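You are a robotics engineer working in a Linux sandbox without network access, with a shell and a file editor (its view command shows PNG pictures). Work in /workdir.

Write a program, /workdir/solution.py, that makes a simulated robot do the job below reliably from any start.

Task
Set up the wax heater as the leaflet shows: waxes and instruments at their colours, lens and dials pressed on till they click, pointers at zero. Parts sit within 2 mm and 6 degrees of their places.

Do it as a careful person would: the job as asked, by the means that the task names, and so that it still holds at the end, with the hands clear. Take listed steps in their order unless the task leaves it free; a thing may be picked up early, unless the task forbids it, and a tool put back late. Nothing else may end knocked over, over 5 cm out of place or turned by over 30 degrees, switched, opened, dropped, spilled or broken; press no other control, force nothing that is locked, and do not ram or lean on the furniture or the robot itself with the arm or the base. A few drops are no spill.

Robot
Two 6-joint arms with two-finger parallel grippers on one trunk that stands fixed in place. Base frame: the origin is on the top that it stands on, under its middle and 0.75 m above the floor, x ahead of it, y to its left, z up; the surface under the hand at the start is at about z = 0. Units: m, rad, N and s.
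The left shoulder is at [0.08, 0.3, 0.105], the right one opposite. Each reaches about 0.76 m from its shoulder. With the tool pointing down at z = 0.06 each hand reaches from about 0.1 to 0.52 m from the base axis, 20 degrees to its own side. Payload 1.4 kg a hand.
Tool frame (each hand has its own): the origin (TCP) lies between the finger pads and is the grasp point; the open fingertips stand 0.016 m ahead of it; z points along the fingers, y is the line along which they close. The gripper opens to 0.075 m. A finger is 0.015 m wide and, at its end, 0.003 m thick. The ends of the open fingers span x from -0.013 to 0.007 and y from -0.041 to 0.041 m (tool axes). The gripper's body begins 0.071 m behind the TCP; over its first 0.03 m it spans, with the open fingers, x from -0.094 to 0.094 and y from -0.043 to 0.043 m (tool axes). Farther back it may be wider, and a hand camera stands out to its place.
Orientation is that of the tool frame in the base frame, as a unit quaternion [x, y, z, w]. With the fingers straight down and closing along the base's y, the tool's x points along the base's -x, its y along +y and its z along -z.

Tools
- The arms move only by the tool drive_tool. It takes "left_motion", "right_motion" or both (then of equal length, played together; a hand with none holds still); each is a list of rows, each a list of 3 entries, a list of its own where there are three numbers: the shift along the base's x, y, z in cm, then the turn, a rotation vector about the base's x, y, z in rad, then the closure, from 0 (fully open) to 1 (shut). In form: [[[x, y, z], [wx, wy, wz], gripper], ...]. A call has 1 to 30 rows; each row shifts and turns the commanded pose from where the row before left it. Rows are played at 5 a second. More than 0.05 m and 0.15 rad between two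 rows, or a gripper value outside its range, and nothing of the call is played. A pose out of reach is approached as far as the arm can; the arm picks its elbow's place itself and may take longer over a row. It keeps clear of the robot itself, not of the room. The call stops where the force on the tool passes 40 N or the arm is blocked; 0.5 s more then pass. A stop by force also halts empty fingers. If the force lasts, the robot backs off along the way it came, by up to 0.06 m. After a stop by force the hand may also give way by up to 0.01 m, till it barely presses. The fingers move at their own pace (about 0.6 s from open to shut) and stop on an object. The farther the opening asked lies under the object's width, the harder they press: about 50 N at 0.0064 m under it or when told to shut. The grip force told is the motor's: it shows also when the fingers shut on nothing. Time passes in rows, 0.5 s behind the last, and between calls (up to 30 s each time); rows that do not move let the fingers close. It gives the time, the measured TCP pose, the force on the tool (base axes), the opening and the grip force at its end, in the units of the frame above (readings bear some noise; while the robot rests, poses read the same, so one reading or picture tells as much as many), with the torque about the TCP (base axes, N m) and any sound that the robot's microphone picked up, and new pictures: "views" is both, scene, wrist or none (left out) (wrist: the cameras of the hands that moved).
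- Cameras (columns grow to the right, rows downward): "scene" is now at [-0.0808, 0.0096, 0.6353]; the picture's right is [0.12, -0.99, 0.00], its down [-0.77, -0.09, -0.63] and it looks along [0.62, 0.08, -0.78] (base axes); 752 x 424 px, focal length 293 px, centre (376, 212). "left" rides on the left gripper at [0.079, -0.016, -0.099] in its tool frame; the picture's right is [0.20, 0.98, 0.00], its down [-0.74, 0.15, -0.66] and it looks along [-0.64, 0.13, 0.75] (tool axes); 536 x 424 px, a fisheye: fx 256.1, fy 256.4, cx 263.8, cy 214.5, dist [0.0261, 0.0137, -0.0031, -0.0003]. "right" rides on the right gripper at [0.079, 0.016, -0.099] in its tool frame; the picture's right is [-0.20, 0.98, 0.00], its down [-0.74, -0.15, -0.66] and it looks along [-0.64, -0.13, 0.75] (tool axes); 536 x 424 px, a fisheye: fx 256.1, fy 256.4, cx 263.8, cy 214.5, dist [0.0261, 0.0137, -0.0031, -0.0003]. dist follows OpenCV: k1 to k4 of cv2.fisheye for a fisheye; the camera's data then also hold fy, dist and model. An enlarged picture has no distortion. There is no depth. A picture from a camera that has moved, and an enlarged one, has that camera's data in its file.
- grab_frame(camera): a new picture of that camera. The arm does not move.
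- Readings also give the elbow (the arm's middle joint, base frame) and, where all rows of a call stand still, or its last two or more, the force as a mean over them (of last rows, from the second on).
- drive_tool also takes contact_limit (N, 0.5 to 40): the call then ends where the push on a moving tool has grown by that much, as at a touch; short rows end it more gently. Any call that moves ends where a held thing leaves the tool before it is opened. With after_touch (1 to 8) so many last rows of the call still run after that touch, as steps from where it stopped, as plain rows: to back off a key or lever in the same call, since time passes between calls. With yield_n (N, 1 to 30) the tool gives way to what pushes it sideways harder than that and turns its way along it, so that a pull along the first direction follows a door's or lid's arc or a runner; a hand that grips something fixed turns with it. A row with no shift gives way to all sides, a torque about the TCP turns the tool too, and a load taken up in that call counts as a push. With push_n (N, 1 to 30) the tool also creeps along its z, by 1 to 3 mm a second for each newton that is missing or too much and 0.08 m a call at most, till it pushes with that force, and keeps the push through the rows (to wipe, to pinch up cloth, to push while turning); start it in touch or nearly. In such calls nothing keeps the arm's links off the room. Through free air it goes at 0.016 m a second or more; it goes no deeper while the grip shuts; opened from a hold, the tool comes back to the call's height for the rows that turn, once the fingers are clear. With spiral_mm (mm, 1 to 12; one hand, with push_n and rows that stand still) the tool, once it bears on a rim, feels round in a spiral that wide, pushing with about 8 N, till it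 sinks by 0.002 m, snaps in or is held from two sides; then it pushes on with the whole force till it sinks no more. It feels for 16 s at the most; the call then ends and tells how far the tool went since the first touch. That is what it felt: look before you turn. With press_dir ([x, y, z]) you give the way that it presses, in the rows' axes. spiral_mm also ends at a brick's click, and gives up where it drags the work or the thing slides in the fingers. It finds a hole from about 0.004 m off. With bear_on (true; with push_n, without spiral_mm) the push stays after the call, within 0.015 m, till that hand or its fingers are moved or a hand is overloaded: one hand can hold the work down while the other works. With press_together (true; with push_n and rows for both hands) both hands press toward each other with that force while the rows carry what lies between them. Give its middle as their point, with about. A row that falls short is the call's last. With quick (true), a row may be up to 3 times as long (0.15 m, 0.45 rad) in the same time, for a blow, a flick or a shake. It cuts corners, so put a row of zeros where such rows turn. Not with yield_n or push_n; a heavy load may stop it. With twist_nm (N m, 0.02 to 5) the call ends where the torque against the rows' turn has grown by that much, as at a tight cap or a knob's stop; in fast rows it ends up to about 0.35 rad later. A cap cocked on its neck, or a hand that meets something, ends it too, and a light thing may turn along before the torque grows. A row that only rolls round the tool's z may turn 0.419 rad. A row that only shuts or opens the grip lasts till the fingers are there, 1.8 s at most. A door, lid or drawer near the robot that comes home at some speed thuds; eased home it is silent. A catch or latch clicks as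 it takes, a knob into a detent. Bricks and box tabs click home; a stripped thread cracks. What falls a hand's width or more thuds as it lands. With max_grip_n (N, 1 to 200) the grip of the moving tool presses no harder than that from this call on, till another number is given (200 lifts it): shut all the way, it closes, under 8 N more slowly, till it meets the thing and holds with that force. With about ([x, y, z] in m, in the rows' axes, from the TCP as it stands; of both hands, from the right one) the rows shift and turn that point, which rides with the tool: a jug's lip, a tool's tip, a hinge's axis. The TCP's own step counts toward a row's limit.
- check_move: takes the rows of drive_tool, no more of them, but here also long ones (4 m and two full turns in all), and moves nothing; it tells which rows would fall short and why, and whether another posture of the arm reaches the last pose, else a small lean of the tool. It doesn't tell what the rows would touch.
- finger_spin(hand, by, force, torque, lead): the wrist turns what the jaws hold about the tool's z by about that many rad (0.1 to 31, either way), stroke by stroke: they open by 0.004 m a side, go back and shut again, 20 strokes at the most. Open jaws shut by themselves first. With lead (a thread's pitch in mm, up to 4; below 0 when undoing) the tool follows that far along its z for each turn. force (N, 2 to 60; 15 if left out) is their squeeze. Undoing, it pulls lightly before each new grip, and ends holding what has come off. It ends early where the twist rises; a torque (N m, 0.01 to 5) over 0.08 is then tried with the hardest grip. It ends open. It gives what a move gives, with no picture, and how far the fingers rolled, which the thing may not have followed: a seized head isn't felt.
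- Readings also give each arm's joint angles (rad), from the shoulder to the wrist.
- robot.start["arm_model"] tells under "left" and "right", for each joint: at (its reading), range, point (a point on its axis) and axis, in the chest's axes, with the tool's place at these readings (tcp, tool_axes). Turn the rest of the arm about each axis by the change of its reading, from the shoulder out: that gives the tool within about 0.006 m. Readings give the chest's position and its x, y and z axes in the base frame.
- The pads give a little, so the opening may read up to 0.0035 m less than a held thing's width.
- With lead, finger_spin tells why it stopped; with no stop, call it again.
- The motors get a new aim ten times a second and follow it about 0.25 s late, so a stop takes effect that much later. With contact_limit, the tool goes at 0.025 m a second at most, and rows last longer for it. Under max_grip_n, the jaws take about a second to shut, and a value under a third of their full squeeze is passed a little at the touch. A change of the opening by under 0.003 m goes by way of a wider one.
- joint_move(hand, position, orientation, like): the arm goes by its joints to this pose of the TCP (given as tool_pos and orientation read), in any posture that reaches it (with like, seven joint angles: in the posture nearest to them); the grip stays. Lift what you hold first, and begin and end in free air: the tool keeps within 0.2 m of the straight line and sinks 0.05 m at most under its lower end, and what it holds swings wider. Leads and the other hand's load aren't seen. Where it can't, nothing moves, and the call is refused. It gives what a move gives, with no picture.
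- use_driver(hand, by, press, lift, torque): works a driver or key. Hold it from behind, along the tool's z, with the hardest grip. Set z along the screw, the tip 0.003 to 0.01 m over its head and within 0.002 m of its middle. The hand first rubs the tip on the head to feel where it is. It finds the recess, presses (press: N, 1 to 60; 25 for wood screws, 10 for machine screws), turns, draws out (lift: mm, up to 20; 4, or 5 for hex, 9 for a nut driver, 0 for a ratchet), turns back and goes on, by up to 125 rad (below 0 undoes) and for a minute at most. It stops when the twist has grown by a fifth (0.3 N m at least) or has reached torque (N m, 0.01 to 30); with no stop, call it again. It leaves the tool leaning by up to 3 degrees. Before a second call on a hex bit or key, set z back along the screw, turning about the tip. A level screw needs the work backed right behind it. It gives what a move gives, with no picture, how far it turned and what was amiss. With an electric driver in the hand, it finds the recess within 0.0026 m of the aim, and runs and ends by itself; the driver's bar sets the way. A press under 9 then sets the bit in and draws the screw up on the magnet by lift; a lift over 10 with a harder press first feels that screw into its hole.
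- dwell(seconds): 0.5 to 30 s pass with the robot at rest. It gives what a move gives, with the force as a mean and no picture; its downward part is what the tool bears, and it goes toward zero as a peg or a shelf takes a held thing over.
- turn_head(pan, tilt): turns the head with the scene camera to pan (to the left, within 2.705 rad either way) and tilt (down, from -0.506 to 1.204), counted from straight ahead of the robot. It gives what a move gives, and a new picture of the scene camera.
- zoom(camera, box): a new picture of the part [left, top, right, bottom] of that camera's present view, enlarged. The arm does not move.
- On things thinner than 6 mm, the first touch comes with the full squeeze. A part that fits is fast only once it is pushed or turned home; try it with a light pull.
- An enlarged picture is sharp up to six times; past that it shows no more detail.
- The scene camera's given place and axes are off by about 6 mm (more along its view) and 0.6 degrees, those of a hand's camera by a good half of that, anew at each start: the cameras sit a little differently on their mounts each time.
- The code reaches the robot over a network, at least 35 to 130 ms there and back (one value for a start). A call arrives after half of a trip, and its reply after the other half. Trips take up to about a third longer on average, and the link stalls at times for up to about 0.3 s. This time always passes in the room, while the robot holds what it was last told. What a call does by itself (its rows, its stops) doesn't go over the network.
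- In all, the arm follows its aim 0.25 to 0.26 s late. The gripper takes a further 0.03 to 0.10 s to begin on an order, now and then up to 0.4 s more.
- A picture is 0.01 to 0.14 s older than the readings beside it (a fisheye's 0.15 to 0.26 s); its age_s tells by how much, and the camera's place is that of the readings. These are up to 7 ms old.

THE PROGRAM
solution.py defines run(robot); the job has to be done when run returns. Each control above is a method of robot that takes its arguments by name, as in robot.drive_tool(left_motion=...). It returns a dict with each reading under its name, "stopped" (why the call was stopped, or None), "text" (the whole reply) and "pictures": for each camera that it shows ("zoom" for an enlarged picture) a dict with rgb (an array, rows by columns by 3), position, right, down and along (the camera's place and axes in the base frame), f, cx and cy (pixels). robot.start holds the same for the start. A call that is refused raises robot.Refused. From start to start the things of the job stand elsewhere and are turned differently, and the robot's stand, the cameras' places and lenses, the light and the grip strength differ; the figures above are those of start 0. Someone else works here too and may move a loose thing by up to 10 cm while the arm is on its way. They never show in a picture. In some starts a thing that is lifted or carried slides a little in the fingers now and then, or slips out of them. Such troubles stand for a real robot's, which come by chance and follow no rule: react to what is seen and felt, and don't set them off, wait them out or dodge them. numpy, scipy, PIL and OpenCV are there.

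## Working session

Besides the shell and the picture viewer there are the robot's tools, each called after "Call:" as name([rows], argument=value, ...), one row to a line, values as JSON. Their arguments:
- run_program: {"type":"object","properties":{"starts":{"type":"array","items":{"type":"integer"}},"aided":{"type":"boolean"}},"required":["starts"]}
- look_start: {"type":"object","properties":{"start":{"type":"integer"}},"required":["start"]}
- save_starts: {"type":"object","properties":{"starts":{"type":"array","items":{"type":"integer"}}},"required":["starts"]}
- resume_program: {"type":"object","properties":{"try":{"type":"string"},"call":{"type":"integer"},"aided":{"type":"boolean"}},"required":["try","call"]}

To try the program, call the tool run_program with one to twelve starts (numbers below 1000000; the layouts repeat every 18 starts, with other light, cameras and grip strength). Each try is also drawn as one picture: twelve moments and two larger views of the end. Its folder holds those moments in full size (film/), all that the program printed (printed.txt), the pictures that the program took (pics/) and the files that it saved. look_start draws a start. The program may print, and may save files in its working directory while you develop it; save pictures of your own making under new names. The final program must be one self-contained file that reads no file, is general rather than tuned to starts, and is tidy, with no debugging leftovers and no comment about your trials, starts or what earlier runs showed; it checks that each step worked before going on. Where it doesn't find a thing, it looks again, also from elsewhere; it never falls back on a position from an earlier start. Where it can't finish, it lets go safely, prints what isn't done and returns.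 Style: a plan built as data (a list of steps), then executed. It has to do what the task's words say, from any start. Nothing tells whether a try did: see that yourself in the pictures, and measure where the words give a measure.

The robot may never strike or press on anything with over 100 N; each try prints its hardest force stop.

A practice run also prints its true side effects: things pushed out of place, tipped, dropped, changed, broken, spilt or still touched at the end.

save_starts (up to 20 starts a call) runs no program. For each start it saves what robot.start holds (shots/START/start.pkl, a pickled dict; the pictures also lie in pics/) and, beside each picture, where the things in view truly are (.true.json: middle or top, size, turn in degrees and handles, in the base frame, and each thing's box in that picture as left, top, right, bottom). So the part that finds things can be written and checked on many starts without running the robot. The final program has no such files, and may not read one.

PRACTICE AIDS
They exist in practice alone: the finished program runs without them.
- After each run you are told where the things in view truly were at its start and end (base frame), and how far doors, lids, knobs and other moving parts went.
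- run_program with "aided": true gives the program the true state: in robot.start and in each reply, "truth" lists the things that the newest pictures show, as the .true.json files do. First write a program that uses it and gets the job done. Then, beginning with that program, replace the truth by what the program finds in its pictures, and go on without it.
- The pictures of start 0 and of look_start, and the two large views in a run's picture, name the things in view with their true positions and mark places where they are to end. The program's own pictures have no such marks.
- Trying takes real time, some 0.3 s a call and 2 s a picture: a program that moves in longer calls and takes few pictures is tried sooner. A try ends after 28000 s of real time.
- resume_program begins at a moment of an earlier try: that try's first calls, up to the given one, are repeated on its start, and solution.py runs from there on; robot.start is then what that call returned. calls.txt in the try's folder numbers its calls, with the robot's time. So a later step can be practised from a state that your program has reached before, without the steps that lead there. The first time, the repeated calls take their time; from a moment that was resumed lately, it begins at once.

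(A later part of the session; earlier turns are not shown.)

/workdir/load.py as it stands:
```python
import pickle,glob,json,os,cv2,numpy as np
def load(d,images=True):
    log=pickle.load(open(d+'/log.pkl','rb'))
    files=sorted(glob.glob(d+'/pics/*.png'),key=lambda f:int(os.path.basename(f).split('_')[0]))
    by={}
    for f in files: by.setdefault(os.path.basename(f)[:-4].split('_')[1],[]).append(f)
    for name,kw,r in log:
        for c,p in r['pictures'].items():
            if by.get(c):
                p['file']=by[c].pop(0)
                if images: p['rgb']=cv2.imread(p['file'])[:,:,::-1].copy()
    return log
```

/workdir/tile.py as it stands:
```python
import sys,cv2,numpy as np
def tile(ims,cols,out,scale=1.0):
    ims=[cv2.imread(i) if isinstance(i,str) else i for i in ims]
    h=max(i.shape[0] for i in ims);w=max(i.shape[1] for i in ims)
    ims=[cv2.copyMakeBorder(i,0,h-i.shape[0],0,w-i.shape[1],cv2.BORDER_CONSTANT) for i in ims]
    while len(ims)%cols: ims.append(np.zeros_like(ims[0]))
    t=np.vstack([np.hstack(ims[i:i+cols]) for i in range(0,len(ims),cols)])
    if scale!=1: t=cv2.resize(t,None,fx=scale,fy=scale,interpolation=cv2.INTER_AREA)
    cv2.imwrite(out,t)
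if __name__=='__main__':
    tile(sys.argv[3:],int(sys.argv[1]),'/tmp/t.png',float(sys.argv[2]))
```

Call:
run_program(starts=[68,71,76,77,79,82,72,73,74])

```text
start 68: the program ran to its end; ended at 1008 s after 583 calls; force stops 0; side effects: none; picture: runs/019_start68/film.png
truly, at the start (base frame, m): wax heater middle [0.385, -0.232, 0.028], turned -83.0 degrees; steel wax pot middle [0.272, 0.02, 0.027], turned 116.0 degrees; red wax plug middle [0.474, 0.067, 0.021], turned -150.0 degrees; clear pot lid middle [0.161, -0.066, 0.012], turned -166.0 degrees; steel wax pot middle [0.09, 0.127, 0.019], turned 174.0 degrees; pink wax plug middle [0.409, 0.227, 0.013], turned -74.0 degrees; clear pot lid middle [0.183, 0.003, 0.012], turned -147.0 degrees; steel wax pot middle [0.47, -0.051, 0.027], turned 78.0 degrees; blue wax plug middle [0.223, -0.244, 0.013], turned 95.0 degrees; clear pot lid middle [0.172, 0.181, 0.012], turned 166.0 degrees; steel wax pot middle [0.128, -0.142, 0.019], turned -80.0 degrees; green wax plug middle [0.308, 0.084, 0.021], turned -90.0 degrees; clear pot lid middle [0.551, 0.095, 0.012], turned -57.0 degrees; instrument stand middle [0.446, -0.649, 0.022], turned -39.0 degrees; orange waxing instrument middle [0.459, -0.516, 0.062], turned -90.0 degrees; purple waxing instrument middle [0.459, -0.586, 0.062], turned -90.0 degrees
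truly, at the end (base frame, m): wax heater middle [0.385, -0.232, 0.028], turned -83.0 degrees; steel wax pot middle [0.385, -0.206, 0.043], turned 78.0 degrees; red wax plug middle [0.377, -0.155, 0.041], turned -40.0 degrees; clear pot lid middle [0.378, -0.154, 0.068], turned -174.0 degrees; steel wax pot middle [0.397, -0.309, 0.043], turned 91.0 degrees; pink wax plug middle [0.386, -0.206, 0.041], turned 52.0 degrees; clear pot lid middle [0.385, -0.207, 0.068], turned -155.0 degrees; steel wax pot middle [0.378, -0.155, 0.043], turned 68.0 degrees; clear pot lid middle [0.392, -0.258, 0.068], turned 96.0 degrees; steel wax pot middle [0.391, -0.258, 0.043], turned -118.0 degrees; green wax plug middle [0.397, -0.309, 0.041], turned -142.0 degrees; clear pot lid middle [0.396, -0.309, 0.068], turned -142.0 degrees; instrument stand middle [0.436, -0.227, 0.061], turned -83.0 degrees; orange waxing instrument middle [0.432, -0.191, 0.106], turned -39.0 degrees; purple waxing instrument middle [0.436, -0.227, 0.106], turned -38.0 degrees; teal waxing instrument middle [0.44, -0.262, 0.106], turned -54.0 degrees
The wax heater is set up.

start 71: the program ran to its end; ended at 943 s after 557 calls; force stops 0; side effects: none; picture: runs/019_start71/film.png
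truly, at the start (base frame, m): wax heater middle [0.401, 0.164, 0.028], turned -88.0 degrees; steel wax pot middle [0.124, 0.416, 0.019], turned 140.0 degrees; red wax plug middle [0.566, 0.447, 0.013], turned 63.0 degrees; clear pot lid middle [0.534, 0.558, 0.012], turned -107.0 degrees; steel wax pot middle [0.298, 0.455, 0.027], turned -80.0 degrees; pink wax plug middle [0.244, 0.403, 0.021], turned -14.0 degrees; clear pot lid middle [0.47, 0.401, 0.02], turned 73.0 degrees; steel wax pot middle [0.281, 0.335, 0.027], turned -62.0 degrees; blue wax plug middle [0.205, 0.125, 0.013], turned 132.0 degrees; clear pot lid middle [0.167, 0.49, 0.012], turned -148.0 degrees; steel wax pot middle [0.4, 0.669, 0.019], turned -23.0 degrees; green wax plug middle [0.378, 0.319, 0.021], turned 129.0 degrees; clear pot lid middle [0.161, 0.6, 0.012], turned -167.0 degrees; instrument stand middle [0.378, -0.147, 0.023], turned -90.0 degrees; orange waxing instrument middle [0.455, -0.11, 0.062], turned -90.0 degrees; purple waxing instrument middle [0.455, -0.18, 0.062], turned -90.0 degrees
truly, at the end (base frame, m): wax heater middle [0.401, 0.164, 0.028], turned -88.0 degrees; steel wax pot middle [0.404, 0.138, 0.043], turned -85.0 degrees; clear pot lid middle [0.404, 0.139, 0.068], turned 75.0 degrees; steel wax pot middle [0.402, 0.19, 0.043], turned 87.0 degrees; pink wax plug middle [0.401, 0.189, 0.041], turned 33.0 degrees; clear pot lid middle [0.4, 0.24, 0.068], turned 15.0 degrees; steel wax pot middle [0.4, 0.241, 0.043], turned 164.0 degrees; clear pot lid middle [0.402, 0.191, 0.068], turned 125.0 degrees; steel wax pot middle [0.406, 0.086, 0.043], turned 125.0 degrees; green wax plug middle [0.405, 0.086, 0.041], turned -124.0 degrees; clear pot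 lid middle [0.406, 0.086, 0.068], turned 75.0 degrees; instrument stand middle [0.453, 0.166, 0.061], turned -88.0 degrees; orange waxing instrument middle [0.452, 0.201, 0.106], turned -73.0 degrees; purple waxing instrument middle [0.454, 0.166, 0.106], turned -57.0 degrees; teal waxing instrument middle [0.455, 0.129, 0.106], turned -32.0 degrees; heater dial middle [0.346, 0.232, 0.054], turned -88.0 degrees
The wax heater is set up.

start 76: the program ran to its end; ended at 798 s after 498 calls; force stops 0; side effects: none; picture: runs/019_start76/film.png
truly, at the start (base frame, m): wax heater middle [0.315, 0.015, 0.028], turned -90.0 degrees; steel wax pot middle [0.423, 0.416, 0.027], turned -90.0 degrees; red wax plug middle [0.511, 0.356, 0.013], turned -12.0 degrees; steel wax pot middle [0.455, 0.291, 0.023], turned 82.0 degrees; pink wax plug middle [0.334, 0.342, 0.021], turned -53.0 degrees; clear pot lid middle [0.211, 0.196, 0.02], turned -29.0 degrees; steel wax pot middle [0.112, 0.436, 0.019], turned -12.0 degrees; blue wax plug middle [0.425, -0.015, 0.013], turned 120.0 degrees; clear pot lid middle [0.493, 0.468, 0.012], turned 115.0 degrees; steel wax pot middle [0.237, 0.263, 0.027], turned -9.0 degrees; green wax plug middle [0.197, 0.04, 0.013], turned 46.0 degrees; clear pot lid middle [0.282, 0.185, 0.02], turned 94.0 degrees; instrument stand middle [0.525, -0.273, 0.015], turned -95.0 degrees; orange waxing instrument middle [0.405, -0.26, 0.062], turned -90.0 degrees; purple waxing instrument middle [0.405, -0.33, 0.062], turned -90.0 degrees; teal waxing instrument middle [0.405, -0.19, 0.062], turned -90.0 degrees
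truly, at the end (base frame, m): wax heater middle [0.315, 0.015, 0.028], turned -90.0 degrees; steel wax pot middle [0.317, 0.04, 0.043], turned -147.0 degrees; red wax plug middle [0.316, 0.093, 0.041], turned -57.0 degrees; clear pot lid middle [0.317, -0.012, 0.068], turned -138.0 degrees; steel wax pot middle [0.317, -0.063, 0.043], turned 159.0 degrees; pink wax plug middle [0.318, 0.039, 0.041], turned -80.0 degrees; clear pot lid middle [0.317, 0.04, 0.068], turned -73.0 degrees; steel wax pot middle [0.317, -0.011, 0.043], turned -161.0 degrees; blue wax plug middle [0.317, -0.011, 0.041], turned 127.0 degrees; clear pot lid middle [0.316, -0.063, 0.068], turned -94.0 degrees; steel wax pot middle [0.317, 0.092, 0.043], turned 81.0 degrees; green wax plug middle [0.316, -0.064, 0.041], turned 1.0 degrees; clear pot lid middle [0.317, 0.092, 0.068], turned 34.0 degrees; instrument stand middle [0.367, 0.015, 0.061], turned -90.0 degrees; orange waxing instrument middle [0.367, 0.05, 0.106], turned -60.0 degrees; purple waxing instrument middle [0.367, 0.015, 0.106], turned -15.0 degrees
The wax heater is set up.

start 77: the program ran to its end; ended at 999 s after 558 calls; force stops 0; side effects: none; picture: runs/019_start77/film.png
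truly, at the start (base frame, m): wax heater middle [0.35, -0.142, 0.028], turned -94.0 degrees; steel wax pot middle [0.472, -0.186, 0.019], turned -70.0 degrees; red wax plug middle [0.31, 0.245, 0.021], turned 135.0 degrees; clear pot lid middle [0.298, 0.35, 0.012], turned 74.0 degrees; steel wax pot middle [0.317, 0.012, 0.027], turned 113.0 degrees; pink wax plug middle [0.518, 0.175, 0.013], turned 90.0 degrees; clear pot lid middle [0.16, -0.111, 0.012], turned 147.0 degrees; steel wax pot middle [0.103, 0.114, 0.019], turned 35.0 degrees; blue wax plug middle [0.521, 0.221, 0.013], turned 85.0 degrees; clear pot lid middle [0.186, 0.167, 0.012], turned -71.0 degrees; steel wax pot middle [0.408, 0.19, 0.027], turned 40.0 degrees; green wax plug middle [0.218, -0.115, 0.013], turned -2.0 degrees; clear pot lid middle [0.38, 0.279, 0.016], turned 78.0 degrees; instrument stand middle [0.478, -0.574, 0.011], turned 172.0 degrees; orange waxing instrument middle [0.455, -0.41, 0.062], turned -90.0 degrees; purple waxing instrument middle [0.455, -0.48, 0.062], turned -90.0 degrees
truly, at the end (base frame, m): wax heater middle [0.35, -0.142, 0.028], turned -94.0 degrees; steel wax pot middle [0.354, -0.117, 0.043], turned -60.0 degrees; red wax plug middle [0.356, -0.065, 0.041], turned -123.0 degrees; clear pot lid middle [0.35, -0.169, 0.068], turned 11.0 degrees; steel wax pot middle [0.357, -0.064, 0.043], turned 109.0 degrees; pink wax plug middle [0.353, -0.119, 0.041], turned -89.0 degrees; clear pot lid middle [0.357, -0.064, 0.068], turned -95.0 degrees; steel wax pot middle [0.351, -0.168, 0.043], turned -14.0 degrees; blue wax plug middle [0.352, -0.167, 0.041], turned -144.0 degrees; clear pot lid middle [0.355, -0.117, 0.068], turned 120.0 degrees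; steel wax pot middle [0.347, -0.221, 0.043], turned 124.0 degrees; clear pot lid middle [0.346, -0.221, 0.068], turned -2.0 degrees; instrument stand middle [0.403, -0.146, 0.061], turned -94.0 degrees; orange waxing instrument middle [0.405, -0.111, 0.106], turned -49.0 degrees; purple waxing instrument middle [0.403, -0.147, 0.106], turned 11.0 degrees; teal waxing instrument middle [0.4, -0.183, 0.106], turned -71.0 degrees
The wax heater is set up.

start 79: the program ran to its end; ended at 1047 s after 642 calls; force stops 0; side effects: none; picture: runs/019_start79/film.png
truly, at the start (base frame, m): wax heater middle [0.344, -0.254, 0.028], turned 173.0 degrees; steel wax pot middle [0.13, -0.076, 0.019], turned -135.0 degrees; red wax plug middle [0.153, -0.202, 0.013], turned -119.0 degrees; clear pot lid middle [0.487, 0.232, 0.012], turned -33.0 degrees; steel wax pot middle [0.442, -0.036, 0.027], turned 8.0 degrees; pink wax plug middle [0.449, 0.13, 0.021], turned 177.0 degrees; clear pot lid middle [0.214, -0.052, 0.012], turned 112.0 degrees; steel wax pot middle [0.374, 0.007, 0.027], turned -112.0 degrees; blue wax plug middle [0.508, 0.095, 0.013], turned 142.0 degrees; clear pot lid middle [0.336, -0.056, 0.019], turned 18.0 degrees; steel wax pot middle [0.559, 0.006, 0.019], turned 167.0 degrees; green wax plug middle [0.568, 0.069, 0.013], turned -30.0 degrees; clear pot lid middle [0.267, 0.129, 0.02], turned -120.0 degrees; instrument stand middle [0.599, -0.62, 0.015], turned -102.0 degrees; orange waxing instrument middle [0.455, -0.51, 0.062], turned -90.0 degrees; purple waxing instrument middle [0.455, -0.58, 0.062], turned -90.0 degrees
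truly, at the end (base frame, m): wax heater middle [0.344, -0.254, 0.028], turned 173.0 degrees; steel wax pot middle [0.318, -0.252, 0.043], turned 53.0 degrees; red wax plug middle [0.421, -0.267, 0.041], turned -23.0 degrees; clear pot lid middle [0.267, -0.246, 0.068], turned -71.0 degrees; steel wax pot middle [0.421, -0.266, 0.043], turned -27.0 degrees; pink wax plug middle [0.37, -0.26, 0.041], turned -102.0 degrees; clear pot lid middle [0.37, -0.26, 0.068], turned -135.0 degrees; steel wax pot middle [0.37, -0.259, 0.043], turned -150.0 degrees; blue wax plug middle [0.319, -0.251, 0.041], turned 44.0 degrees; clear pot lid middle [0.421, -0.267, 0.068], turned -169.0 degrees; steel wax pot middle [0.266, -0.246, 0.043], turned -61.0 degrees; green wax plug middle [0.265, -0.245, 0.041], turned -52.0 degrees; clear pot lid middle [0.319, -0.252, 0.068], turned -11.0 degrees; instrument stand middle [0.337, -0.305, 0.061], turned 173.0 degrees; orange waxing instrument middle [0.373, -0.31, 0.106], turned -67.0 degrees; purple waxing instrument middle [0.337, -0.306, 0.106], turned -67.0 degrees
The wax heater is set up.

start 82: the program ran to its end; ended at 1071 s after 624 calls; force stops 0; side effects: none; picture: runs/019_start82/film.png
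truly, at the start (base frame, m): wax heater middle [0.371, 0.177, 0.028], turned -11.0 degrees; steel wax pot middle [0.092, 0.533, 0.019], turned -75.0 degrees; red wax plug middle [0.475, 0.402, 0.021], turned 2.0 degrees; clear pot lid middle [0.351, 0.645, 0.012], turned -178.0 degrees; steel wax pot middle [0.29, 0.56, 0.027], turned 154.0 degrees; clear pot lid middle [0.623, 0.538, 0.012], turned -162.0 degrees; steel wax pot middle [0.184, 0.195, 0.019], turned -122.0 degrees; blue wax plug middle [0.261, 0.285, 0.013], turned 1.0 degrees; clear pot lid middle [0.438, 0.527, 0.02], turned 22.0 degrees; steel wax pot middle [0.411, 0.343, 0.027], turned 122.0 degrees; green wax plug middle [0.254, 0.467, 0.021], turned 7.0 degrees; clear pot lid middle [0.189, 0.067, 0.012], turned -170.0 degrees; instrument stand middle [0.33, -0.284, 0.022], turned -133.0 degrees; orange waxing instrument middle [0.422, -0.15, 0.062], turned -91.0 degrees; purple waxing instrument middle [0.421, -0.22, 0.062], turned -91.0 degrees; teal waxing instrument middle [0.423, -0.08, 0.062], turned -91.0 degrees
truly, at the end (base frame, m): wax heater middle [0.371, 0.177, 0.028], turned -11.0 degrees; steel wax pot middle [0.448, 0.165, 0.043], turned 49.0 degrees; red wax plug middle [0.295, 0.193, 0.041], turned -68.0 degrees; clear pot lid middle [0.397, 0.174, 0.068], turned -25.0 degrees; steel wax pot middle [0.398, 0.173, 0.043], turned -67.0 degrees; pink wax plug middle [0.345, 0.185, 0.041], turned -87.0 degrees; clear pot lid middle [0.449, 0.166, 0.068], turned 142.0 degrees; steel wax pot middle [0.295, 0.193, 0.043], turned -57.0 degrees; blue wax plug middle [0.398, 0.173, 0.041], turned 16.0 degrees; clear pot lid middle [0.346, 0.184, 0.068], turned -34.0 degrees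; steel wax pot middle [0.347, 0.184, 0.043], turned 97.0 degrees; green wax plug middle [0.45, 0.164, 0.041], turned -48.0 degrees; clear pot lid middle [0.296, 0.194, 0.068], turned -135.0 degrees; instrument stand middle [0.38, 0.228, 0.061], turned -11.0 degrees; orange waxing instrument middle [0.345, 0.235, 0.106], turned -58.0 degrees; purple waxing instrument middle [0.38, 0.228, 0.106], turned -166.0 degrees
The wax heater is set up.

start 72: the program ran to its end; ended at 885 s after 518 calls; force stops 0; side effects: none; picture: runs/019_start72/film.png
truly, at the start (base frame, m): wax heater middle [0.368, 0.068, 0.028], turned -92.0 degrees; steel wax pot middle [0.55, 0.464, 0.019], turned -121.0 degrees; red wax plug middle [0.139, 0.2, 0.013], turned -113.0 degrees; clear pot lid middle [0.538, 0.358, 0.012], turned 107.0 degrees; steel wax pot middle [0.291, 0.277, 0.027], turned -174.0 degrees; pink wax plug middle [0.45, 0.45, 0.021], turned -88.0 degrees; clear pot lid middle [0.352, 0.512, 0.012], turned 170.0 degrees; steel wax pot middle [0.452, 0.278, 0.027], turned 165.0 degrees; blue wax plug middle [0.284, 0.482, 0.017], turned 132.0 degrees; clear pot lid middle [0.157, 0.117, 0.012], turned 74.0 degrees; steel wax pot middle [0.205, 0.01, 0.019], turned 44.0 degrees; green wax plug middle [0.078, 0.464, 0.013], turned 28.0 degrees; clear pot lid middle [0.34, 0.365, 0.02], turned -93.0 degrees; instrument stand middle [0.495, -0.398, 0.015], turned -129.0 degrees; orange waxing instrument middle [0.455, -0.21, 0.062], turned -90.0 degrees; purple waxing instrument middle [0.455, -0.28, 0.062], turned -90.0 degrees
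truly, at the end (base frame, m): wax heater middle [0.368, 0.068, 0.028], turned -92.0 degrees; steel wax pot middle [0.368, -0.01, 0.043], turned 176.0 degrees; red wax plug middle [0.371, 0.147, 0.041], turned -131.0 degrees; clear pot lid middle [0.369, 0.043, 0.068], turned 61.0 degrees; steel wax pot middle [0.369, 0.042, 0.043], turned 17.0 degrees; pink wax plug middle [0.371, 0.094, 0.041], turned -135.0 degrees; clear pot lid middle [0.368, -0.01, 0.068], turned -42.0 degrees; steel wax pot middle [0.372, 0.146, 0.043], turned 148.0 degrees; blue wax plug middle [0.368, 0.044, 0.041], turned -6.0 degrees; clear pot lid middle [0.372, 0.146, 0.068], turned 72.0 degrees; steel wax pot middle [0.371, 0.095, 0.043], turned 75.0 degrees; green wax plug middle [0.369, -0.01, 0.041], turned 116.0 degrees; clear pot lid middle [0.371, 0.096, 0.068], turned -140.0 degrees; instrument stand middle [0.42, 0.067, 0.061], turned -92.0 degrees; orange waxing instrument middle [0.422, 0.103, 0.106], turned -32.0 degrees; purple waxing instrument middle [0.42, 0.066, 0.106], turned 13.0 degrees
The wax heater is set up.

start 73: the program ran to its end; ended at 920 s after 563 calls; force stops 0; side effects: none; picture: runs/019_start73/film.png
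truly, at the start (base frame, m): wax heater middle [0.371, -0.14, 0.028], turned -91.0 degrees; steel wax pot middle [0.384, 0.192, 0.027], turned 143.0 degrees; red wax plug middle [0.538, 0.251, 0.013], turned -84.0 degrees; clear pot lid middle [0.357, -0.001, 0.015], turned -10.0 degrees; steel wax pot middle [0.369, 0.09, 0.027], turned -141.0 degrees; pink wax plug middle [0.505, 0.167, 0.013], turned -12.0 degrees; clear pot lid middle [0.306, 0.147, 0.02], turned -95.0 degrees; steel wax pot middle [0.376, 0.308, 0.019], turned -54.0 degrees; blue wax plug middle [0.148, 0.248, 0.013], turned -56.0 degrees; clear pot lid middle [0.472, 0.247, 0.02], turned 44.0 degrees; steel wax pot middle [0.453, 0.082, 0.027], turned -84.0 degrees; green wax plug middle [0.213, -0.047, 0.013], turned -2.0 degrees; clear pot lid middle [0.123, -0.025, 0.012], turned 6.0 degrees; instrument stand middle [0.155, -0.164, 0.015], turned -125.0 degrees; orange waxing instrument middle [0.455, -0.41, 0.062], turned -90.0 degrees; purple waxing instrument middle [0.455, -0.48, 0.062], turned -90.0 degrees
truly, at the end (base frame, m): wax heater middle [0.371, -0.14, 0.028], turned -91.0 degrees; steel wax pot middle [0.373, -0.167, 0.043], turned 99.0 degrees; red wax plug middle [0.372, -0.06, 0.041], turned -99.0 degrees; clear pot lid middle [0.373, -0.061, 0.068], turned 47.0 degrees; steel wax pot middle [0.373, -0.062, 0.043], turned -170.0 degrees; pink wax plug middle [0.372, -0.113, 0.041], turned -58.0 degrees; clear pot lid middle [0.374, -0.167, 0.068], turned -6.0 degrees; steel wax pot middle [0.373, -0.218, 0.043], turned -52.0 degrees; blue wax plug middle [0.375, -0.168, 0.041], turned 139.0 degrees; clear pot lid middle [0.373, -0.218, 0.068], turned -46.0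 degrees; steel wax pot middle [0.374, -0.113, 0.043], turned 35.0 degrees; green wax plug middle [0.372, -0.218, 0.041], turned -48.0 degrees; clear pot lid middle [0.373, -0.113, 0.068], turned -175.0 degrees; instrument stand middle [0.423, -0.141, 0.061], turned -91.0 degrees; orange waxing instrument middle [0.424, -0.105, 0.106], turned -31.0 degrees; purple waxing instrument middle [0.424, -0.141, 0.106], turned 29.0 degrees
The wax heater is set up.

start 74: the program ran to its end; ended at 949 s after 576 calls; force stops 0; side effects: none; picture: runs/019_start74/film.png
truly, at the start (base frame, m): wax heater middle [0.333, -0.142, 0.028], turned -96.0 degrees; steel wax pot middle [0.349, 0.133, 0.027], turned -100.0 degrees; red wax plug middle [0.165, 0.291, 0.013], turned -168.0 degrees; clear pot lid middle [0.158, -0.127, 0.012], turned -59.0 degrees; steel wax pot middle [0.152, 0.185, 0.019], turned 106.0 degrees; pink wax plug middle [0.2, 0.079, 0.013], turned 91.0 degrees; clear pot lid middle [0.323, 0.056, 0.02], turned -18.0 degrees; steel wax pot middle [0.282, 0.227, 0.027], turned -81.0 degrees; blue wax plug middle [0.462, -0.111, 0.013], turned -37.0 degrees; clear pot lid middle [0.395, 0.327, 0.012], turned 29.0 degrees; steel wax pot middle [0.416, 0.085, 0.027], turned -53.0 degrees; green wax plug middle [0.077, 0.028, 0.013], turned -56.0 degrees; clear pot lid middle [0.543, 0.231, 0.012], turned -11.0 degrees; instrument stand middle [0.186, -0.489, 0.015], turned -83.0 degrees; orange waxing instrument middle [0.455, -0.41, 0.062], turned -90.0 degrees; purple waxing instrument middle [0.455, -0.48, 0.062], turned -90.0 degrees
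truly, at the end (base frame, m): wax heater middle [0.333, -0.142, 0.028], turned -96.0 degrees; steel wax pot middle [0.338, -0.116, 0.043], turned -121.0 degrees; red wax plug middle [0.343, -0.064, 0.041], turned -145.0 degrees; clear pot lid middle [0.338, -0.115, 0.068], turned 161.0 degrees; steel wax pot middle [0.333, -0.167, 0.043], turned 56.0 degrees; pink wax plug middle [0.339, -0.115, 0.041], turned -78.0 degrees; clear pot lid middle [0.344, -0.064, 0.068], turned -24.0 degrees; steel wax pot middle [0.328, -0.22, 0.043], turned -117.0 degrees; blue wax plug middle [0.334, -0.168, 0.041], turned -27.0 degrees; clear pot lid middle [0.333, -0.167, 0.068], turned 67.0 degrees; steel wax pot middle [0.344, -0.064, 0.043], turned -44.0 degrees; green wax plug middle [0.327, -0.22, 0.041], turned -152.0 degrees; clear pot lid middle [0.328, -0.219, 0.068], turned -122.0 degrees; instrument stand middle [0.385, -0.147, 0.061], turned -96.0 degrees; orange waxing instrument middle [0.388, -0.112, 0.106], turned -51.0 degrees; purple waxing instrument middle [0.385, -0.148, 0.106], turned 9.0 degrees
The wax heater is set up.
```

```bash
cd /workdir; for r in runs/019_*; do echo $r $(grep -c TROUBLE $r/out.txt) troubles; grep -h "TROUBLE\|askew" $r/out.txt | cut -c1-140; done; ls runs/019_start68 runs/019_start68/film; tail -3 runs/019_start68/calls.txt; cat runs/019_start68/printed.txt | tail -3; cat shots/0/*.true.json 2>/dev/null | head -c 600; ls shots/0 shots/0/pics
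```

```text
runs/019_start68 1 troubles
[40] TROUBLE no pot where it was seen
[575]   askew 0.899 [   2.2   -0.    -2.4  -16.5    5.6 -141.4]
runs/019_start71 1 troubles
[451] TROUBLE out of reach
[548]   askew 0.892 [ -1.4   1.   -2.3 -14.7   4.9  25.9]
runs/019_start72 1 troubles
[67] TROUBLE no pot where it was seen
[509]   askew 0.92 [ -1.8  -0.3  -1.3   5.7   9.  -19.8]
runs/019_start73 0 troubles
runs/019_start74 1 troubles
[207] TROUBLE no plug where it was seen
runs/019_start76 0 troubles
runs/019_start77 0 troubles
runs/019_start79 1 troubles
[369] TROUBLE no lid where it was seen
runs/019_start82 0 troubles
[584]   askew 0.57 [  2.3   5.6   9.9  46.5 -16.    0. ]
runs/019_start68:
calls.txt
film
film.png
kept.pkl
log.pkl
out.txt
pics
printed.txt
solution.py

runs/019_start68/film:
00_0s.png
01_42s.png
02_86s.png
03_137s.png
04_192s.png
05_240s.png
06_339s.png
07_421s.png
08_582s.png
09_722s.png
10_940s.png
11_1008s.png
581 1003.4 s zoom
582 1004.1 s zoom
583 1008.2 s drive_tool
The wax heater is set up.
shots/0:
pics
start.pkl

shots/0/pics:
000_left.json
000_left.png
000_left.true.json
000_right.json
000_right.png
000_right.true.json
000_scene.json
000_scene.png
000_scene.true.json
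```

```bash
cd /workdir; cat > endpics.py <<'E'
# endpics.py BATCH : the last heater picture of each run of a batch -> /tmp/t.png
import sys,glob,cv2,pickle,numpy as np
from load import load
from tile import tile
ims=[]
for d in sorted(glob.glob('/workdir/runs/%s_*'%sys.argv[1])):
    fs=sorted(glob.glob(d+'/pics/*zoom*.png'),key=lambda f:int(f.split('/')[-1].split('_')[0]))
    calls=[l.split() for l in open(d+'/calls.txt') if l[0].isdigit()]
    names=[c[-1] for c in calls]; i=len(names)-1
    while names[i]!='zoom': i-=1
    n=0
    while names[i-n]=='zoom': n+=1
    if n<8:
        i-=n
        while names[i]!='zoom': i-=1
        m=0
        while names[i-m]=='zoom': m+=1
        n+=m if m>=8 else 0
    im=cv2.imread(fs[-n]); im=cv2.resize(im,(536,536*im.shape[0]//im.shape[1]))[:536]; im=np.pad(im,((0,536-im.shape[0]),(0,0),(0,0)))
    cv2.putText(im,d.split('start')[-1],(5,30),0,1,(0,0,255),2); ims.append(im)
tile(ims,3,'/tmp/t.png',float(sys.argv[2]) if len(sys.argv)>2 else 1.0)
E
python3 endpics.py 019 1 && echo ok; grep -h "seated" runs/019_start68/out.txt | tail -14;  grep -h -A3 "askew" runs/019_start82/out.txt
```

```text
ok
[545]   seated purple instrument in its ring 0.808 1 0.979 [1.1 0.3 0. ]
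[566]   seated teal instrument in its ring 0.716 1 1.23 [-0.   0.4  0. ]
[569]   seated lid on the red wax 0.803 1 0.884 [ 0.  0. -0.]
[570]   seated lid on the pink wax 0.701 1 0.324 [-0.2  0.1 -0. ]
[571]   seated lid on the blue wax 0.714 0.735 1.3 [ 0.5 -0.1 -0. ]
[572]   seated lid on the green wax 0.76 0.693 0.901 [-0.5 -0.2 -0. ]
[573]   seated lens on the lamp 0.82 0.922 0.356 [ 0.2 -1.6  0. ]
[574]   seated left dial at zero 0.84 0.901 0.243 [2.2 0.5 0.6]
[575]   seated right dial at zero 0.831 0.362 0.00816 [ -1.3   1.3 -42.7]
[576]   seated stand in its frame 0.756 0.538 0.636 [ 4.3 -0.9 -0.6]
[577]   seated orange instrument in its ring 0.919 1 0.845 [ 1.6 -1.   0. ]
[578]   seated purple instrument in its ring 0.819 1 0.643 [ 1. -1. -0.]
[579]   seated teal instrument in its ring 0.797 1 0.897 [ 1.5 -1.  -0. ]
[582]   seated right dial at zero 0.874 0.863 0.24 [-0.3  1.3 -0.2]
[584]   askew 0.57 [  2.3   5.6   9.9  46.5 -16.    0. ]
[587]   heater 0.764 0.908 [ 1.6  1.5 -0.4  5.  -0.5 -0.8]
[588]   seated purple instrument in its ring 0.744 0.879 1.24 [-1.7 -2.   0. ]
[588] STEP teal instrument in its ring 1.03e+03
```

View /tmp/t.png

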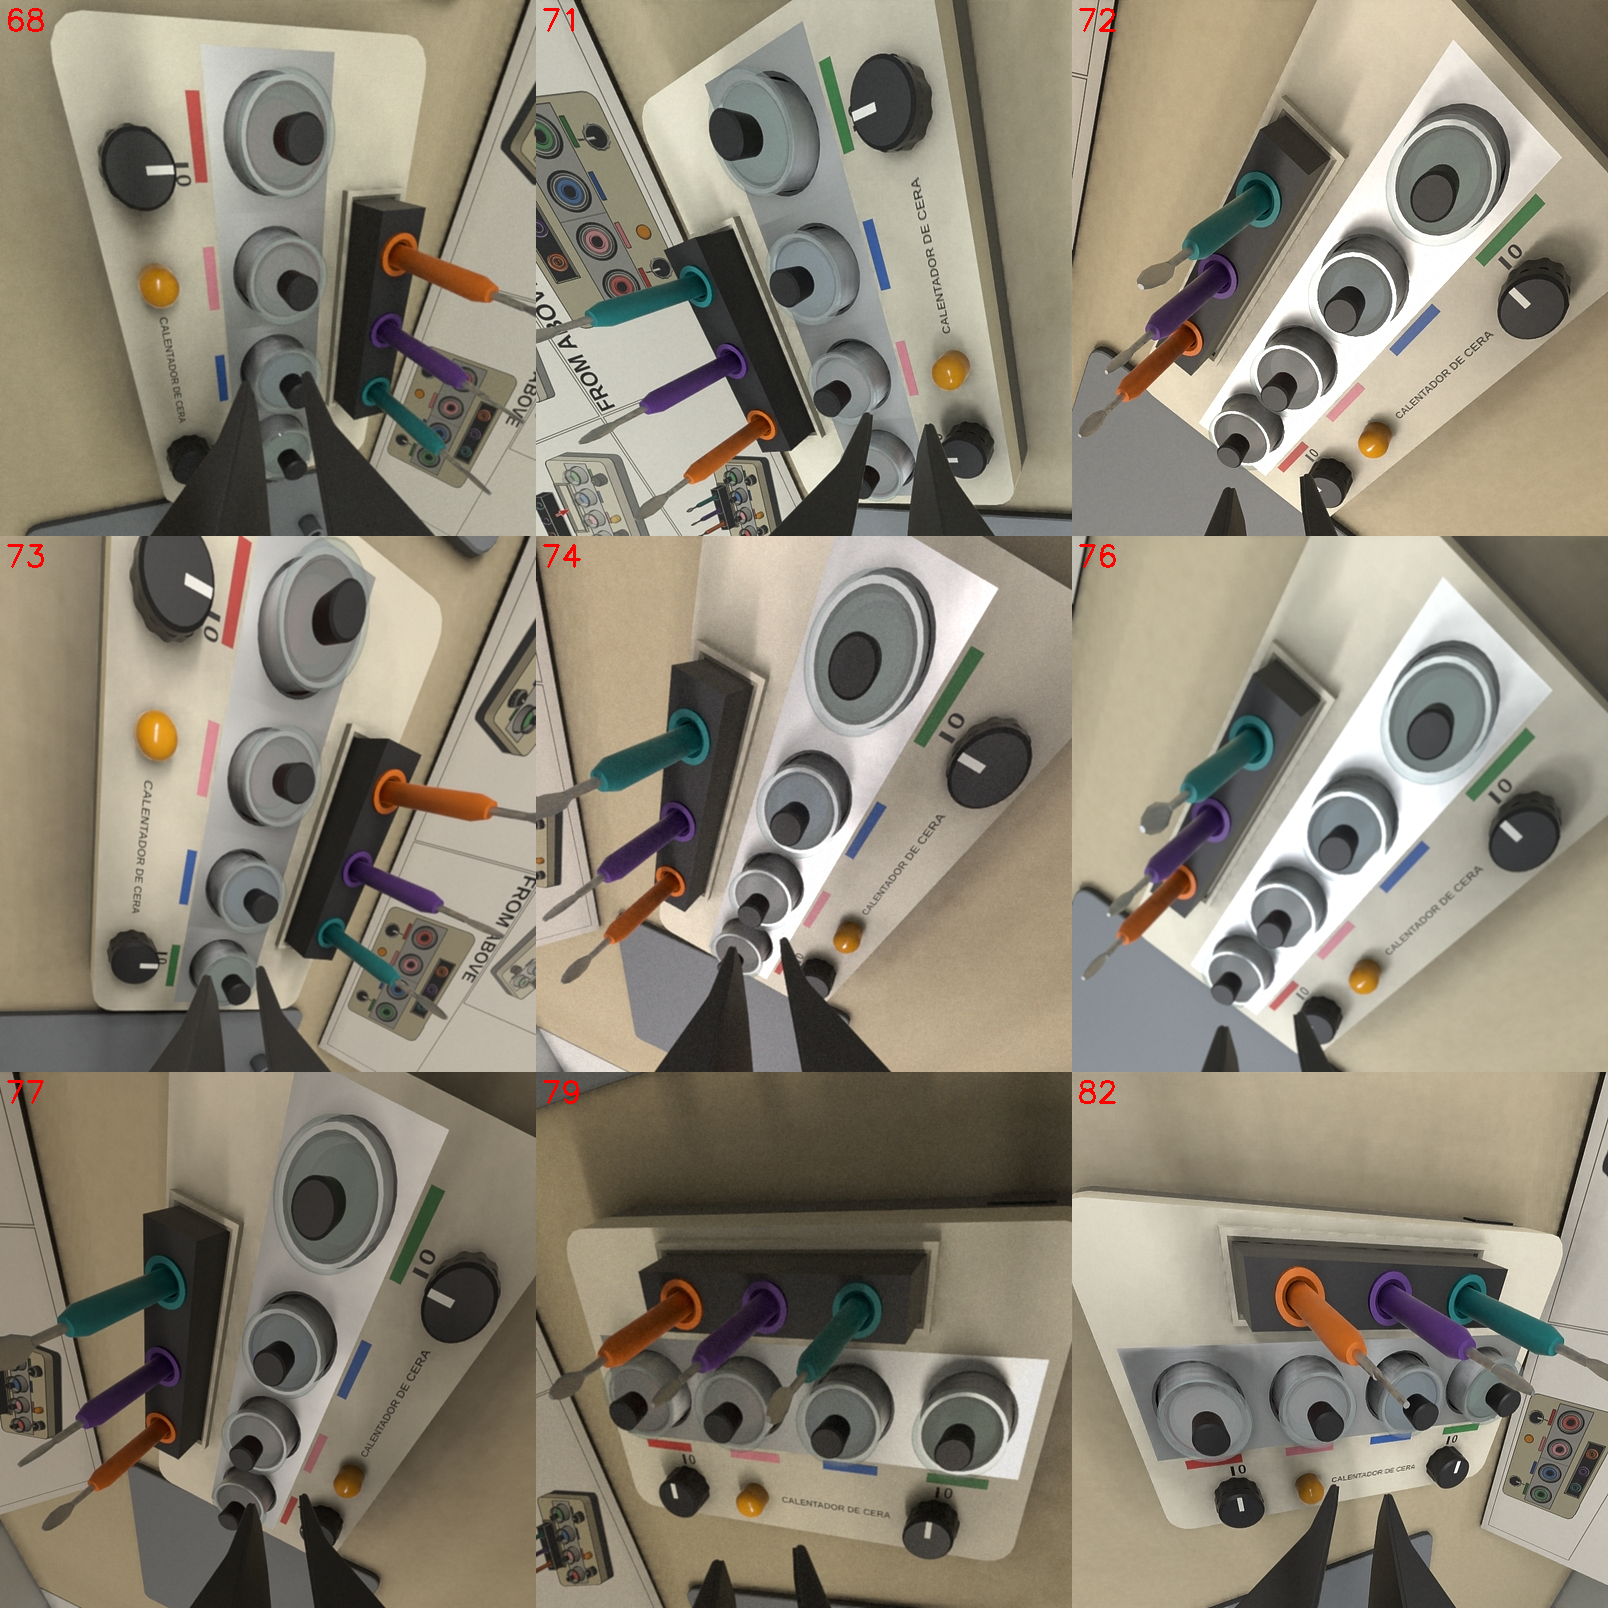

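```bash
cd /workdir; python3 -c "
import json;d=json.load(open('shots/0/pics/000_scene.true.json'));print(str(d)[:700])"; ls runs | tr '\n' ' '; grep -h -B8 "seated .* wax in its pot" runs/019_start73/out.txt | grep "down\|hold\|seated\|settle" | cut -c1-120 | head -30; cat src/shapes.py | sed -n 1,40p
```

```text
{'time_s': 0.0, 'things': [{'name': 'wax heater', 'centre': [0.368, 0.068, 0.028], 'size': [0.22, 0.144, 0.055], 'yaw': -92.0, 'tilt': 0, 'foot_top_z': [0.0, 0.055], 'box': [328, 191, 421, 254]}, {'name': 'steel wax pot', 'centre': [0.55, 0.464, 0.019], 'size': [0.036, 0.036, 0.038], 'yaw': -121.0, 'tilt': 0, 'foot_top_z': [0.0, 0.038], 'box': [249, 156, 259, 172]}, {'name': 'red wax plug', 'centre': [0.139, 0.2, 0.013], 'size': [0.027, 0.027, 0.026], 'yaw': -113.0, 'tilt': 0, 'foot_top_z': [0.0, 0.026], 'box': [297, 294, 311, 310]}, {'name': 'clear pot lid', 'centre': [0.538, 0.358, 0.012], 'size': [0.039, 0.039, 0.023], 'yaw': 107.0, 'tilt': 0, 'foot_top_z': [0.0, 0.023], 'box': [283, 167,
002_start0 003_start0 004_start0 004_start11 004_start13 004_start3 005_start0 005_start11 005_start13 005_start3 006_start3 007_start3 008_start0 008_start1 008_start2 008_start3 008_start4 008_start5 008_start6 008_start7 008_start8 009_start0 009_start3 010_start2 011_start2 012_start2 013_start2 014_start0 014_start1 014_start3 014_start4 014_start5 014_start6 015_start10 015_start11 015_start12 015_start22 015_start23 015_start24 015_start25 015_start9 016_start13 016_start14 016_start15 016_start16 016_start17 016_start20 016_start41 016_start43 016_start8 017_start18 017_start19 017_start21 017_start28 017_start31 017_start32 017_start33 017_start35 017_start40 018_start54 018_start56 018_start57 018_start62 018_start65 018_start66 019_start68 019_start71 019_start72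 019_start73 019_start74 019_start76 019_start77 019_start79 019_start82 [179]   settle [-0.5 -0.4 -0.5]
[180]   settle [ 0.  -0.5 -1.1]
[181]   settle [-0.  -0.1  1.1]
[181]   down [-0.   0.2 35.9  2.1  2.   2.2] [-1.3, 2.3, -1.5] 
[182]   down [ 0.5  0.  25.   0.7  2.6  0. ] [2.7, -2.2, 0.5] 
[183]   down [ 0.   0.9 17.6  1.9  2.4  4.7] [0.1, 0.1, 0.0] 
[188]   seated red wax in its pot 43 1
[204]   settle [-0.  -0.5  1.4]
[205]   settle [-0.7  0.2 -0.2]
[206]   settle [-0.4  0.3  1.7]
[207]   settle [ 1.5 -0.5  1.5]
[207]   down [-1.5  0.5 35.5  0.5  0.9 -1.6] [-0.4, -0.7, -0.6] 
[208]   down [-0.8  0.1 26.6  0.5  0.9 -1.6] [1.0, -2.0, 0.1] 
[209]   down [-0.7 -0.1 19.1 -1.  -1.1 -0.3] [0.7, -0.7, 0.1] 
[214]   seated pink wax in its pot 38 1
[253]   settle [ 0.2  0.3 -1.1]
[255]   settle [ 0.2  0.1 -0.1]
[255]   down [-0.3 -0.1 37.1 -2.3  2.3 -1. ] [-0.1, -0.8, -0.2] 
[256]   down [ 0.1 -0.1 28.4  0.6 -1.2 -1.1] [0.0, -0.4, 0.5] 
[257]   down [ 1.1 -0.8 17.6 -0.2 -3.  -3.8] [-0.4, 0.7, 0.8] 
[262]   seated blue wax in its pot 48 1
[274]   settle [-0.6 -0.2 -0.7]
[276]   settle [ 0.2  0.1 -0.3]
[276]   down [-0.3 -0.2 37.3 -1.8  3.7 -0. ] [0.0, -0.6, -0.2] 
[277]   down [-0.1  0.  27.2 -0.5 -1.8 -0.2] [0.6, 0.0, 0.9] 
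[278]   down [ 0.5  0.1 19.3  0.1 -4.6 -0.3] [-0.1, 0.6, 0.7] 
[283]   seated green wax in its pot 48 1


class Marks:
    """Fixed edges on a flat top."""

    def __init__(self, rows, tones):
        self.rows, self.tones = np.vstack(rows), tones

    def edges(self, eye):
        return self.rows


class Lofted:
    """A dark solid through rectangles at rising heights: rows of z, x0, x1, y0 and y1, in mm."""
    tones = [DARK_TONE]

    def __init__(self, sections, step):
        self.rings = np.array([[(x0, y0, z), (x1, y0, z), (x1, y1, z), (x0, y1, z)] for z, x0, x1, y0, y1 in sections]) / 1000
        last = len(sections) - 1
        faces = [[(0, i) for i in (3, 2, 1, 0)], [(last, i) for i in range(4)]]
        faces += [[(k, i), (k, (i + 1) % 4), (k + 1, (i + 1) % 4), (k + 1, i)] for k in range(last) for i in range(4)]
        corners = np.array([[self.rings[c] for c in face] for face in faces])
        self.middle, self.normal = corners.mean(1), np.cross(corners[:, 2] - corners[:, 0], corners[:, 3] - corners[:, 1])
        owner = {(face[i - 1], face[i]): n for n, face in enumerate(faces) for i in range(4)}
        self.sides = [(n, owner[b, a], segment(self.rings[a], self.rings[b], step, MARKED)) for (a, b), n in owner.items()]

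    def edges(self, eye):
        seen = ((eye - self.middle) * self.normal).sum(1) > 0
        return np.vstack([np.zeros((0, 7))] + [rows for near, far, rows in self.sides if seen[near] and not seen[far]])


class MatShape(Lofted):
    """A mat's outline, as far as it lies within reach of a point."""
    tones = [step_tone((118, 120, 124), (185, 172, 146))]

    def __init__(self, point=Z * 0, reach=1.0):
        super().__init__([(z, -130, 130, -130, 130) for z in (0, 8)], 0.002)
        self.point, self.reach = point, reach

    def edges(self, eye):
```

```bash
cd /workdir; python3 show.py runs/019_start73 4 0.75 188r 214r 262r 283r && cp /tmp/t.png /tmp/a.png; c=$(grep "seated .* wax in its pot" runs/019_start82/out.txt | sed 's/^\[\([0-9]*\)\].*/\1r/' | head -4 | tr '\n' ' '); python3 show.py runs/019_start82 4 0.75 $c && python3 -c "
import cv2,numpy as np; cv2.imwrite('/tmp/t.png',np.vstack([cv2.imread('/tmp/a.png'),cv2.imread('/tmp/t.png')]))"; cat src/turned.py; sed -n 40,139p src/shapes.py
```

```text
# ---------------------------------------------------------------- outlines
SKIP, MARKED, PLAIN, CREASE, WHITE = -1, 0, 1, 2, 3


class Turned:
    """A solid of revolution. Its profile runs from the bottom's middle out, up and in again, in mm:
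    radius, height, the tag of the face that begins there, and how that corner shows between two
    visible faces (0 not, 1 faintly, 2 clearly, 3 as the foot of that face). slack: how well its size is known."""

    def __init__(self, profile, tone=DARK_TONE, step=0.0012, slack=0.00006):
        self.slack = slack
        self.tones = [tone, PLAIN_TONE, CREASE_TONE, LIGHT_TONE]
        table = np.array(profile, float)
        self.corner, self.face = table[:, :2] / 1000, table[:-1, 2].astype(int)
        self.crease = np.array([SKIP, CREASE, PLAIN, MARKED])[table[:, 3].astype(int)]
        self.run = np.diff(self.corner, axis=0)
        self.normal = self.run[:, ::-1] * [1, -1] / np.linalg.norm(self.run, axis=1, keepdims=True)
        self.level = (self.normal * self.corner[:-1]).sum(1)
        self.step = step
        count = np.ceil(2 * np.pi * self.corner[1:-1, 0] / step).astype(int)
        self.ring = np.repeat(np.arange(1, len(table) - 1), count)
        self.angle = np.concatenate([np.linspace(0, 2 * np.pi, n, endpoint=False) for n in count])

    def hides(self, points, eye):
        """Whether the solid lies between each point and the eye."""
        p, d = points[:, None], (eye - points)[:, None]
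        nr, nz = self.normal.T
        k, m = self.level - nz * p[..., 2], -nz * d[..., 2]
        a = nr ** 2 * (d[..., :2] ** 2).sum(2) - m * m + 1e-18
        b = nr ** 2 * (p[..., :2] * d[..., :2]).sum(2) - k * m
        root = b * b - a * (nr ** 2 * (p[..., :2] ** 2).sum(2) - k * k)
        hit = np.zeros(len(points), bool)
        for sign in (1, -1):
            t = (sign * np.sqrt(np.maximum(root, 0)) - b) / a
            at = p + d * t[..., None]
            rz = np.stack([np.hypot(at[..., 0], at[..., 1]), at[..., 2]], -1) - self.corner[:-1]
            along = (rz * self.run).sum(2) / (self.run ** 2).sum(1)
            hit |= ((t > 0) & (t < 1) & (along >= 0) & (along <= 1) & (np.abs((rz * self.normal).sum(2)) < 1e-6)).any(1)
        return hit

    def edges(self, eye):
        def spun(rz, angle):
            return np.column_stack([rz[..., 0] * np.cos(angle), rz[..., 0] * np.sin(angle), rz[..., 1] + 0 * angle])

        i, angle = self.ring, self.angle
        points, before, after = (spun(rz, angle) for rz in (self.corner[i], self.normal[i - 1], self.normal[i]))
        sees_before, sees_after = (((eye - points) * n).sum(1) > 0 for n in (before, after))
        tags = np.where(sees_before & sees_after, self.crease[i],
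                        np.where(sees_after, self.face[i], np.where(sees_before, self.face[i - 1], SKIP)))
        tangents = np.column_stack([-np.sin(angle), np.cos(angle), 0 * angle]) * np.where(sees_after, 1, -1)[:, None]
        rows, outward = [np.column_stack([points, tangents, tags])], [(before + after) / 2]
        for k, (nr, nz) in enumerate(self.normal):
            c = (self.level[k] - nz * eye[2]) / (nr * np.hypot(eye[0], eye[1]) + 1e-12)
            if nr > 0.01 and abs(c) < 1:
                for side in (1, -1):
                    at = np.array([np.arctan2(eye[1], eye[0]) + side * np.arccos(c)])
                    ends = [spun(self.corner[j], at)[0] for j in (k, k + 1)][::side]
                    rows.append(segment(*ends, self.step, self.face[k]))
                    outward.append(np.repeat(spun(self.normal[k], at), len(rows[-1]), 0))
        rows, outward = np.vstack(rows), np.vstack(outward)
        used = rows[:, 6] != SKIP
        return rows[used][~self.hides(rows[used, :3] + outward[used] * 1e-4, eye)]
    def edges(self, eye):
        rows = super().edges(eye)
        return rows[np.linalg.norm(rows[:, :3] - self.point, axis=1) < self.reach]


class Fingers:
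    """Both fingers at an opening, in the tool's axes."""
    tones = [DARK_TONE]
    SECTIONS = ((-54, -65, 7.7, 3.5, 24.5), (-13, -31, 7.4, 0.8, 7.7), (14.8, -6, 6.5, 0, 3), (16, -4.5, 5.5, 0.1, 2))

    def __init__(self, opening):
        half = opening * 500
        self.both = [Lofted([(z, x0, x1, *sorted((s * (y0 + half), s * (y1 + half)))) for z, x0, x1, y0, y1 in self.SECTIONS],
                            0.0006) for s in (1, -1)]

    def edges(self, eye):
        rows = np.vstack([finger.edges(eye) for finger in self.both])
        return rows[rows[:, 2] > -0.03]


class DialShape(Turned):
    """The dial, with its pointer along y and twelve ribs round its lower part."""

    def __init__(self):
        super().__init__([(0, 0, MARKED, 0), (12.47, 0, MARKED, 0), (12.47, 11.3, MARKED, 0), (12.47, 14.5, MARKED, 1),
                          (11.03, 16, MARKED, 1), (0, 16, SKIP, 0)])
        self.pointer = rectangle(-0.0013, 0.0013, 0.0019, 0.0112, 0.0162, 0.0007, WHITE)

    def edges(self, eye):
        rows = super().edges(eye)
        rib = np.where(rows[:, 5] == 0, np.abs(np.cos(6 * np.arctan2(rows[:, 1], rows[:, 0]))), 0.75)
        rows[:, :2] *= 1 + 0.049 * (rib * (rows[:, 2] < 0.0113))[:, None]
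        return np.vstack([rows, self.pointer[:len(self.pointer) * (eye[2] > 0.03)]])


class LidShape(Turned):
    """The lid: a dark knob on a clear disc, through which its spigot shows."""

    def __init__(self):
        knob = [(6.45, 8.9, MARKED, 3), (7.6, 21.9, MARKED, 1), (6.5, 23, MARKED, 1), (0, 23, SKIP, 0)]
        super().__init__([(0, 6, SKIP, 0), (19.5, 6, PLAIN, 0), (19.5, 8, PLAIN, 1)] + knob)
        self.knob = Turned([(0, 8.9, SKIP, 0)] + knob)
        self.spigot = Turned([(0, 0, SKIP, 0), (13, 0, CREASE, 0), (15.1, 2.65, CREASE, 0), (15.1, 6, CREASE, 0), (0, 6, SKIP, 0)])

    def edges(self, eye):
        under = self.spigot.edges(eye)
        return np.vstack([super().edges(eye), under[~self.knob.hides(under[:, :3], eye)]])


# Chroma: the logarithms of red and of blue over green, in neutral light.
CHROMA = {'red': (0.97, -0.08), 'pink': (0.41, 0.10), 'blue': (-0.55, 0.56), 'green': (-0.60, -0.50),
          'amber': (0.45, -1.5), 'orange': (0.75, -0.95), 'purple': (0.45, 0.8), 'teal': (-1.1, 0.0)}
TABLE_CHROMA, STEEL_CHROMA = np.array([0.075, -0.16]), np.array([-0.005, 0.02])
WAXES, HANDLES = ('red', 'pink', 'blue', 'green'), ('orange', 'purple', 'teal')
RING_X, RING_TOP = (-0.036, 0.0, 0.036), 0.030


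class StandShape(Lofted):
    """The stand, with x from its orange ring to its teal one."""
    tones = [DARK_TONE] + [hue_tone(CHROMA[c]) for c in HANDLES]

    def __init__(self):
        super().__init__([(0, -54, 54, -11, 11), (28, -54, 54, -11, 11)], 0.002)
        self.collars = np.vstack([circle((x, 0, RING_TOP), 0.009, 30, 1 + i) for i, x in enumerate(RING_X)]
                                 + [circle((x, 0, RING_TOP - 0.0018), 0.0051, 14, MARKED) for x in RING_X])

    def edges(self, eye):
        return np.vstack([super().edges(eye), self.collars[:len(self.collars) * (unit(eye - Z * RING_TOP)[2] > 0.25)]])


DECK, WELL_DEPTH = 0.046, 0.022
WELL_X, WELL_Y = (-0.078, -0.026, 0.026, 0.078), 0.002
SHAFTS, STUB, FRAME_Y = ((-0.07, -0.053, DECK), (0.07, -0.053, DECK)), (-0.028, -0.053, DECK), 0.052
HEATER_HALF = np.array([0.11, 0.072, DECK / 2])


class HeaterShape:
    """The marks on the heater's deck, but for what the solids on it hide. Its axes: x toward the green well, y toward the stand."""
    CREAM = (215, 208, 185)
    BARS = ((205, 80, 72), (232, 142, 160), (65, 110, 180), (72, 140, 78))

    def __init__(self, solids=()):
        rim = [((-0.098, -0.072), (0.098, -0.072)), ((0.11, -0.06), (0.11, 0.06)),
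               ((0.098, 0.072), (-0.098, 0.072)), ((-0.11, 0.06), (-0.11, -0.06))]
        self.solids = solids
        self.tones = [PLAIN_TONE, step_tone((90, 88, 80), self.CREAM), [3, 3, 4, 0, 1]]
        self.tones += [step_tone(bar, self.CREAM) for bar in self.BARS] + [hue_tone(CHROMA[c]) for c in WAXES]
        self.flat = np.vstack([rectangle(-0.10385, 0.10385, -0.0239, 0.0278, DECK, 0.004, 0)]
                              + [rectangle(x - 0.00075, x + 0.00075, -0.0389, -0.0329, DECK, 0.002, 1) for x in (-0.07, 0.07)]
                              + [segment((*a, DECK), (*b, DECK), 0.005, 2) for a, b in rim]
                              + [rectangle(x - 0.014, x + 0.014, -0.031, -0.026, DECK, 0.002, 3 + i) for i, x in enumerate(WELL_X)])
        self.lips = np.vstack([circle((x, WELL_Y, DECK - 0.0019), 0.0186, 32, 7 + i) for i, x in enumerate(WELL_X)])

    def edges(self, eye):
        sight = eye - self.lips[:, :3]
        in_view = self.lips[:, 4] * sight[:, 0] - self.lips[:, 3] * sight[:, 1] < 0.7 * sight[:, 2]
        rows = np.vstack([self.flat, self.lips[in_view]])
        for solid in self.solids:
            rows = rows[~solid.hides(rows[:, :3], eye, 0.0015)]
        return rows
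```

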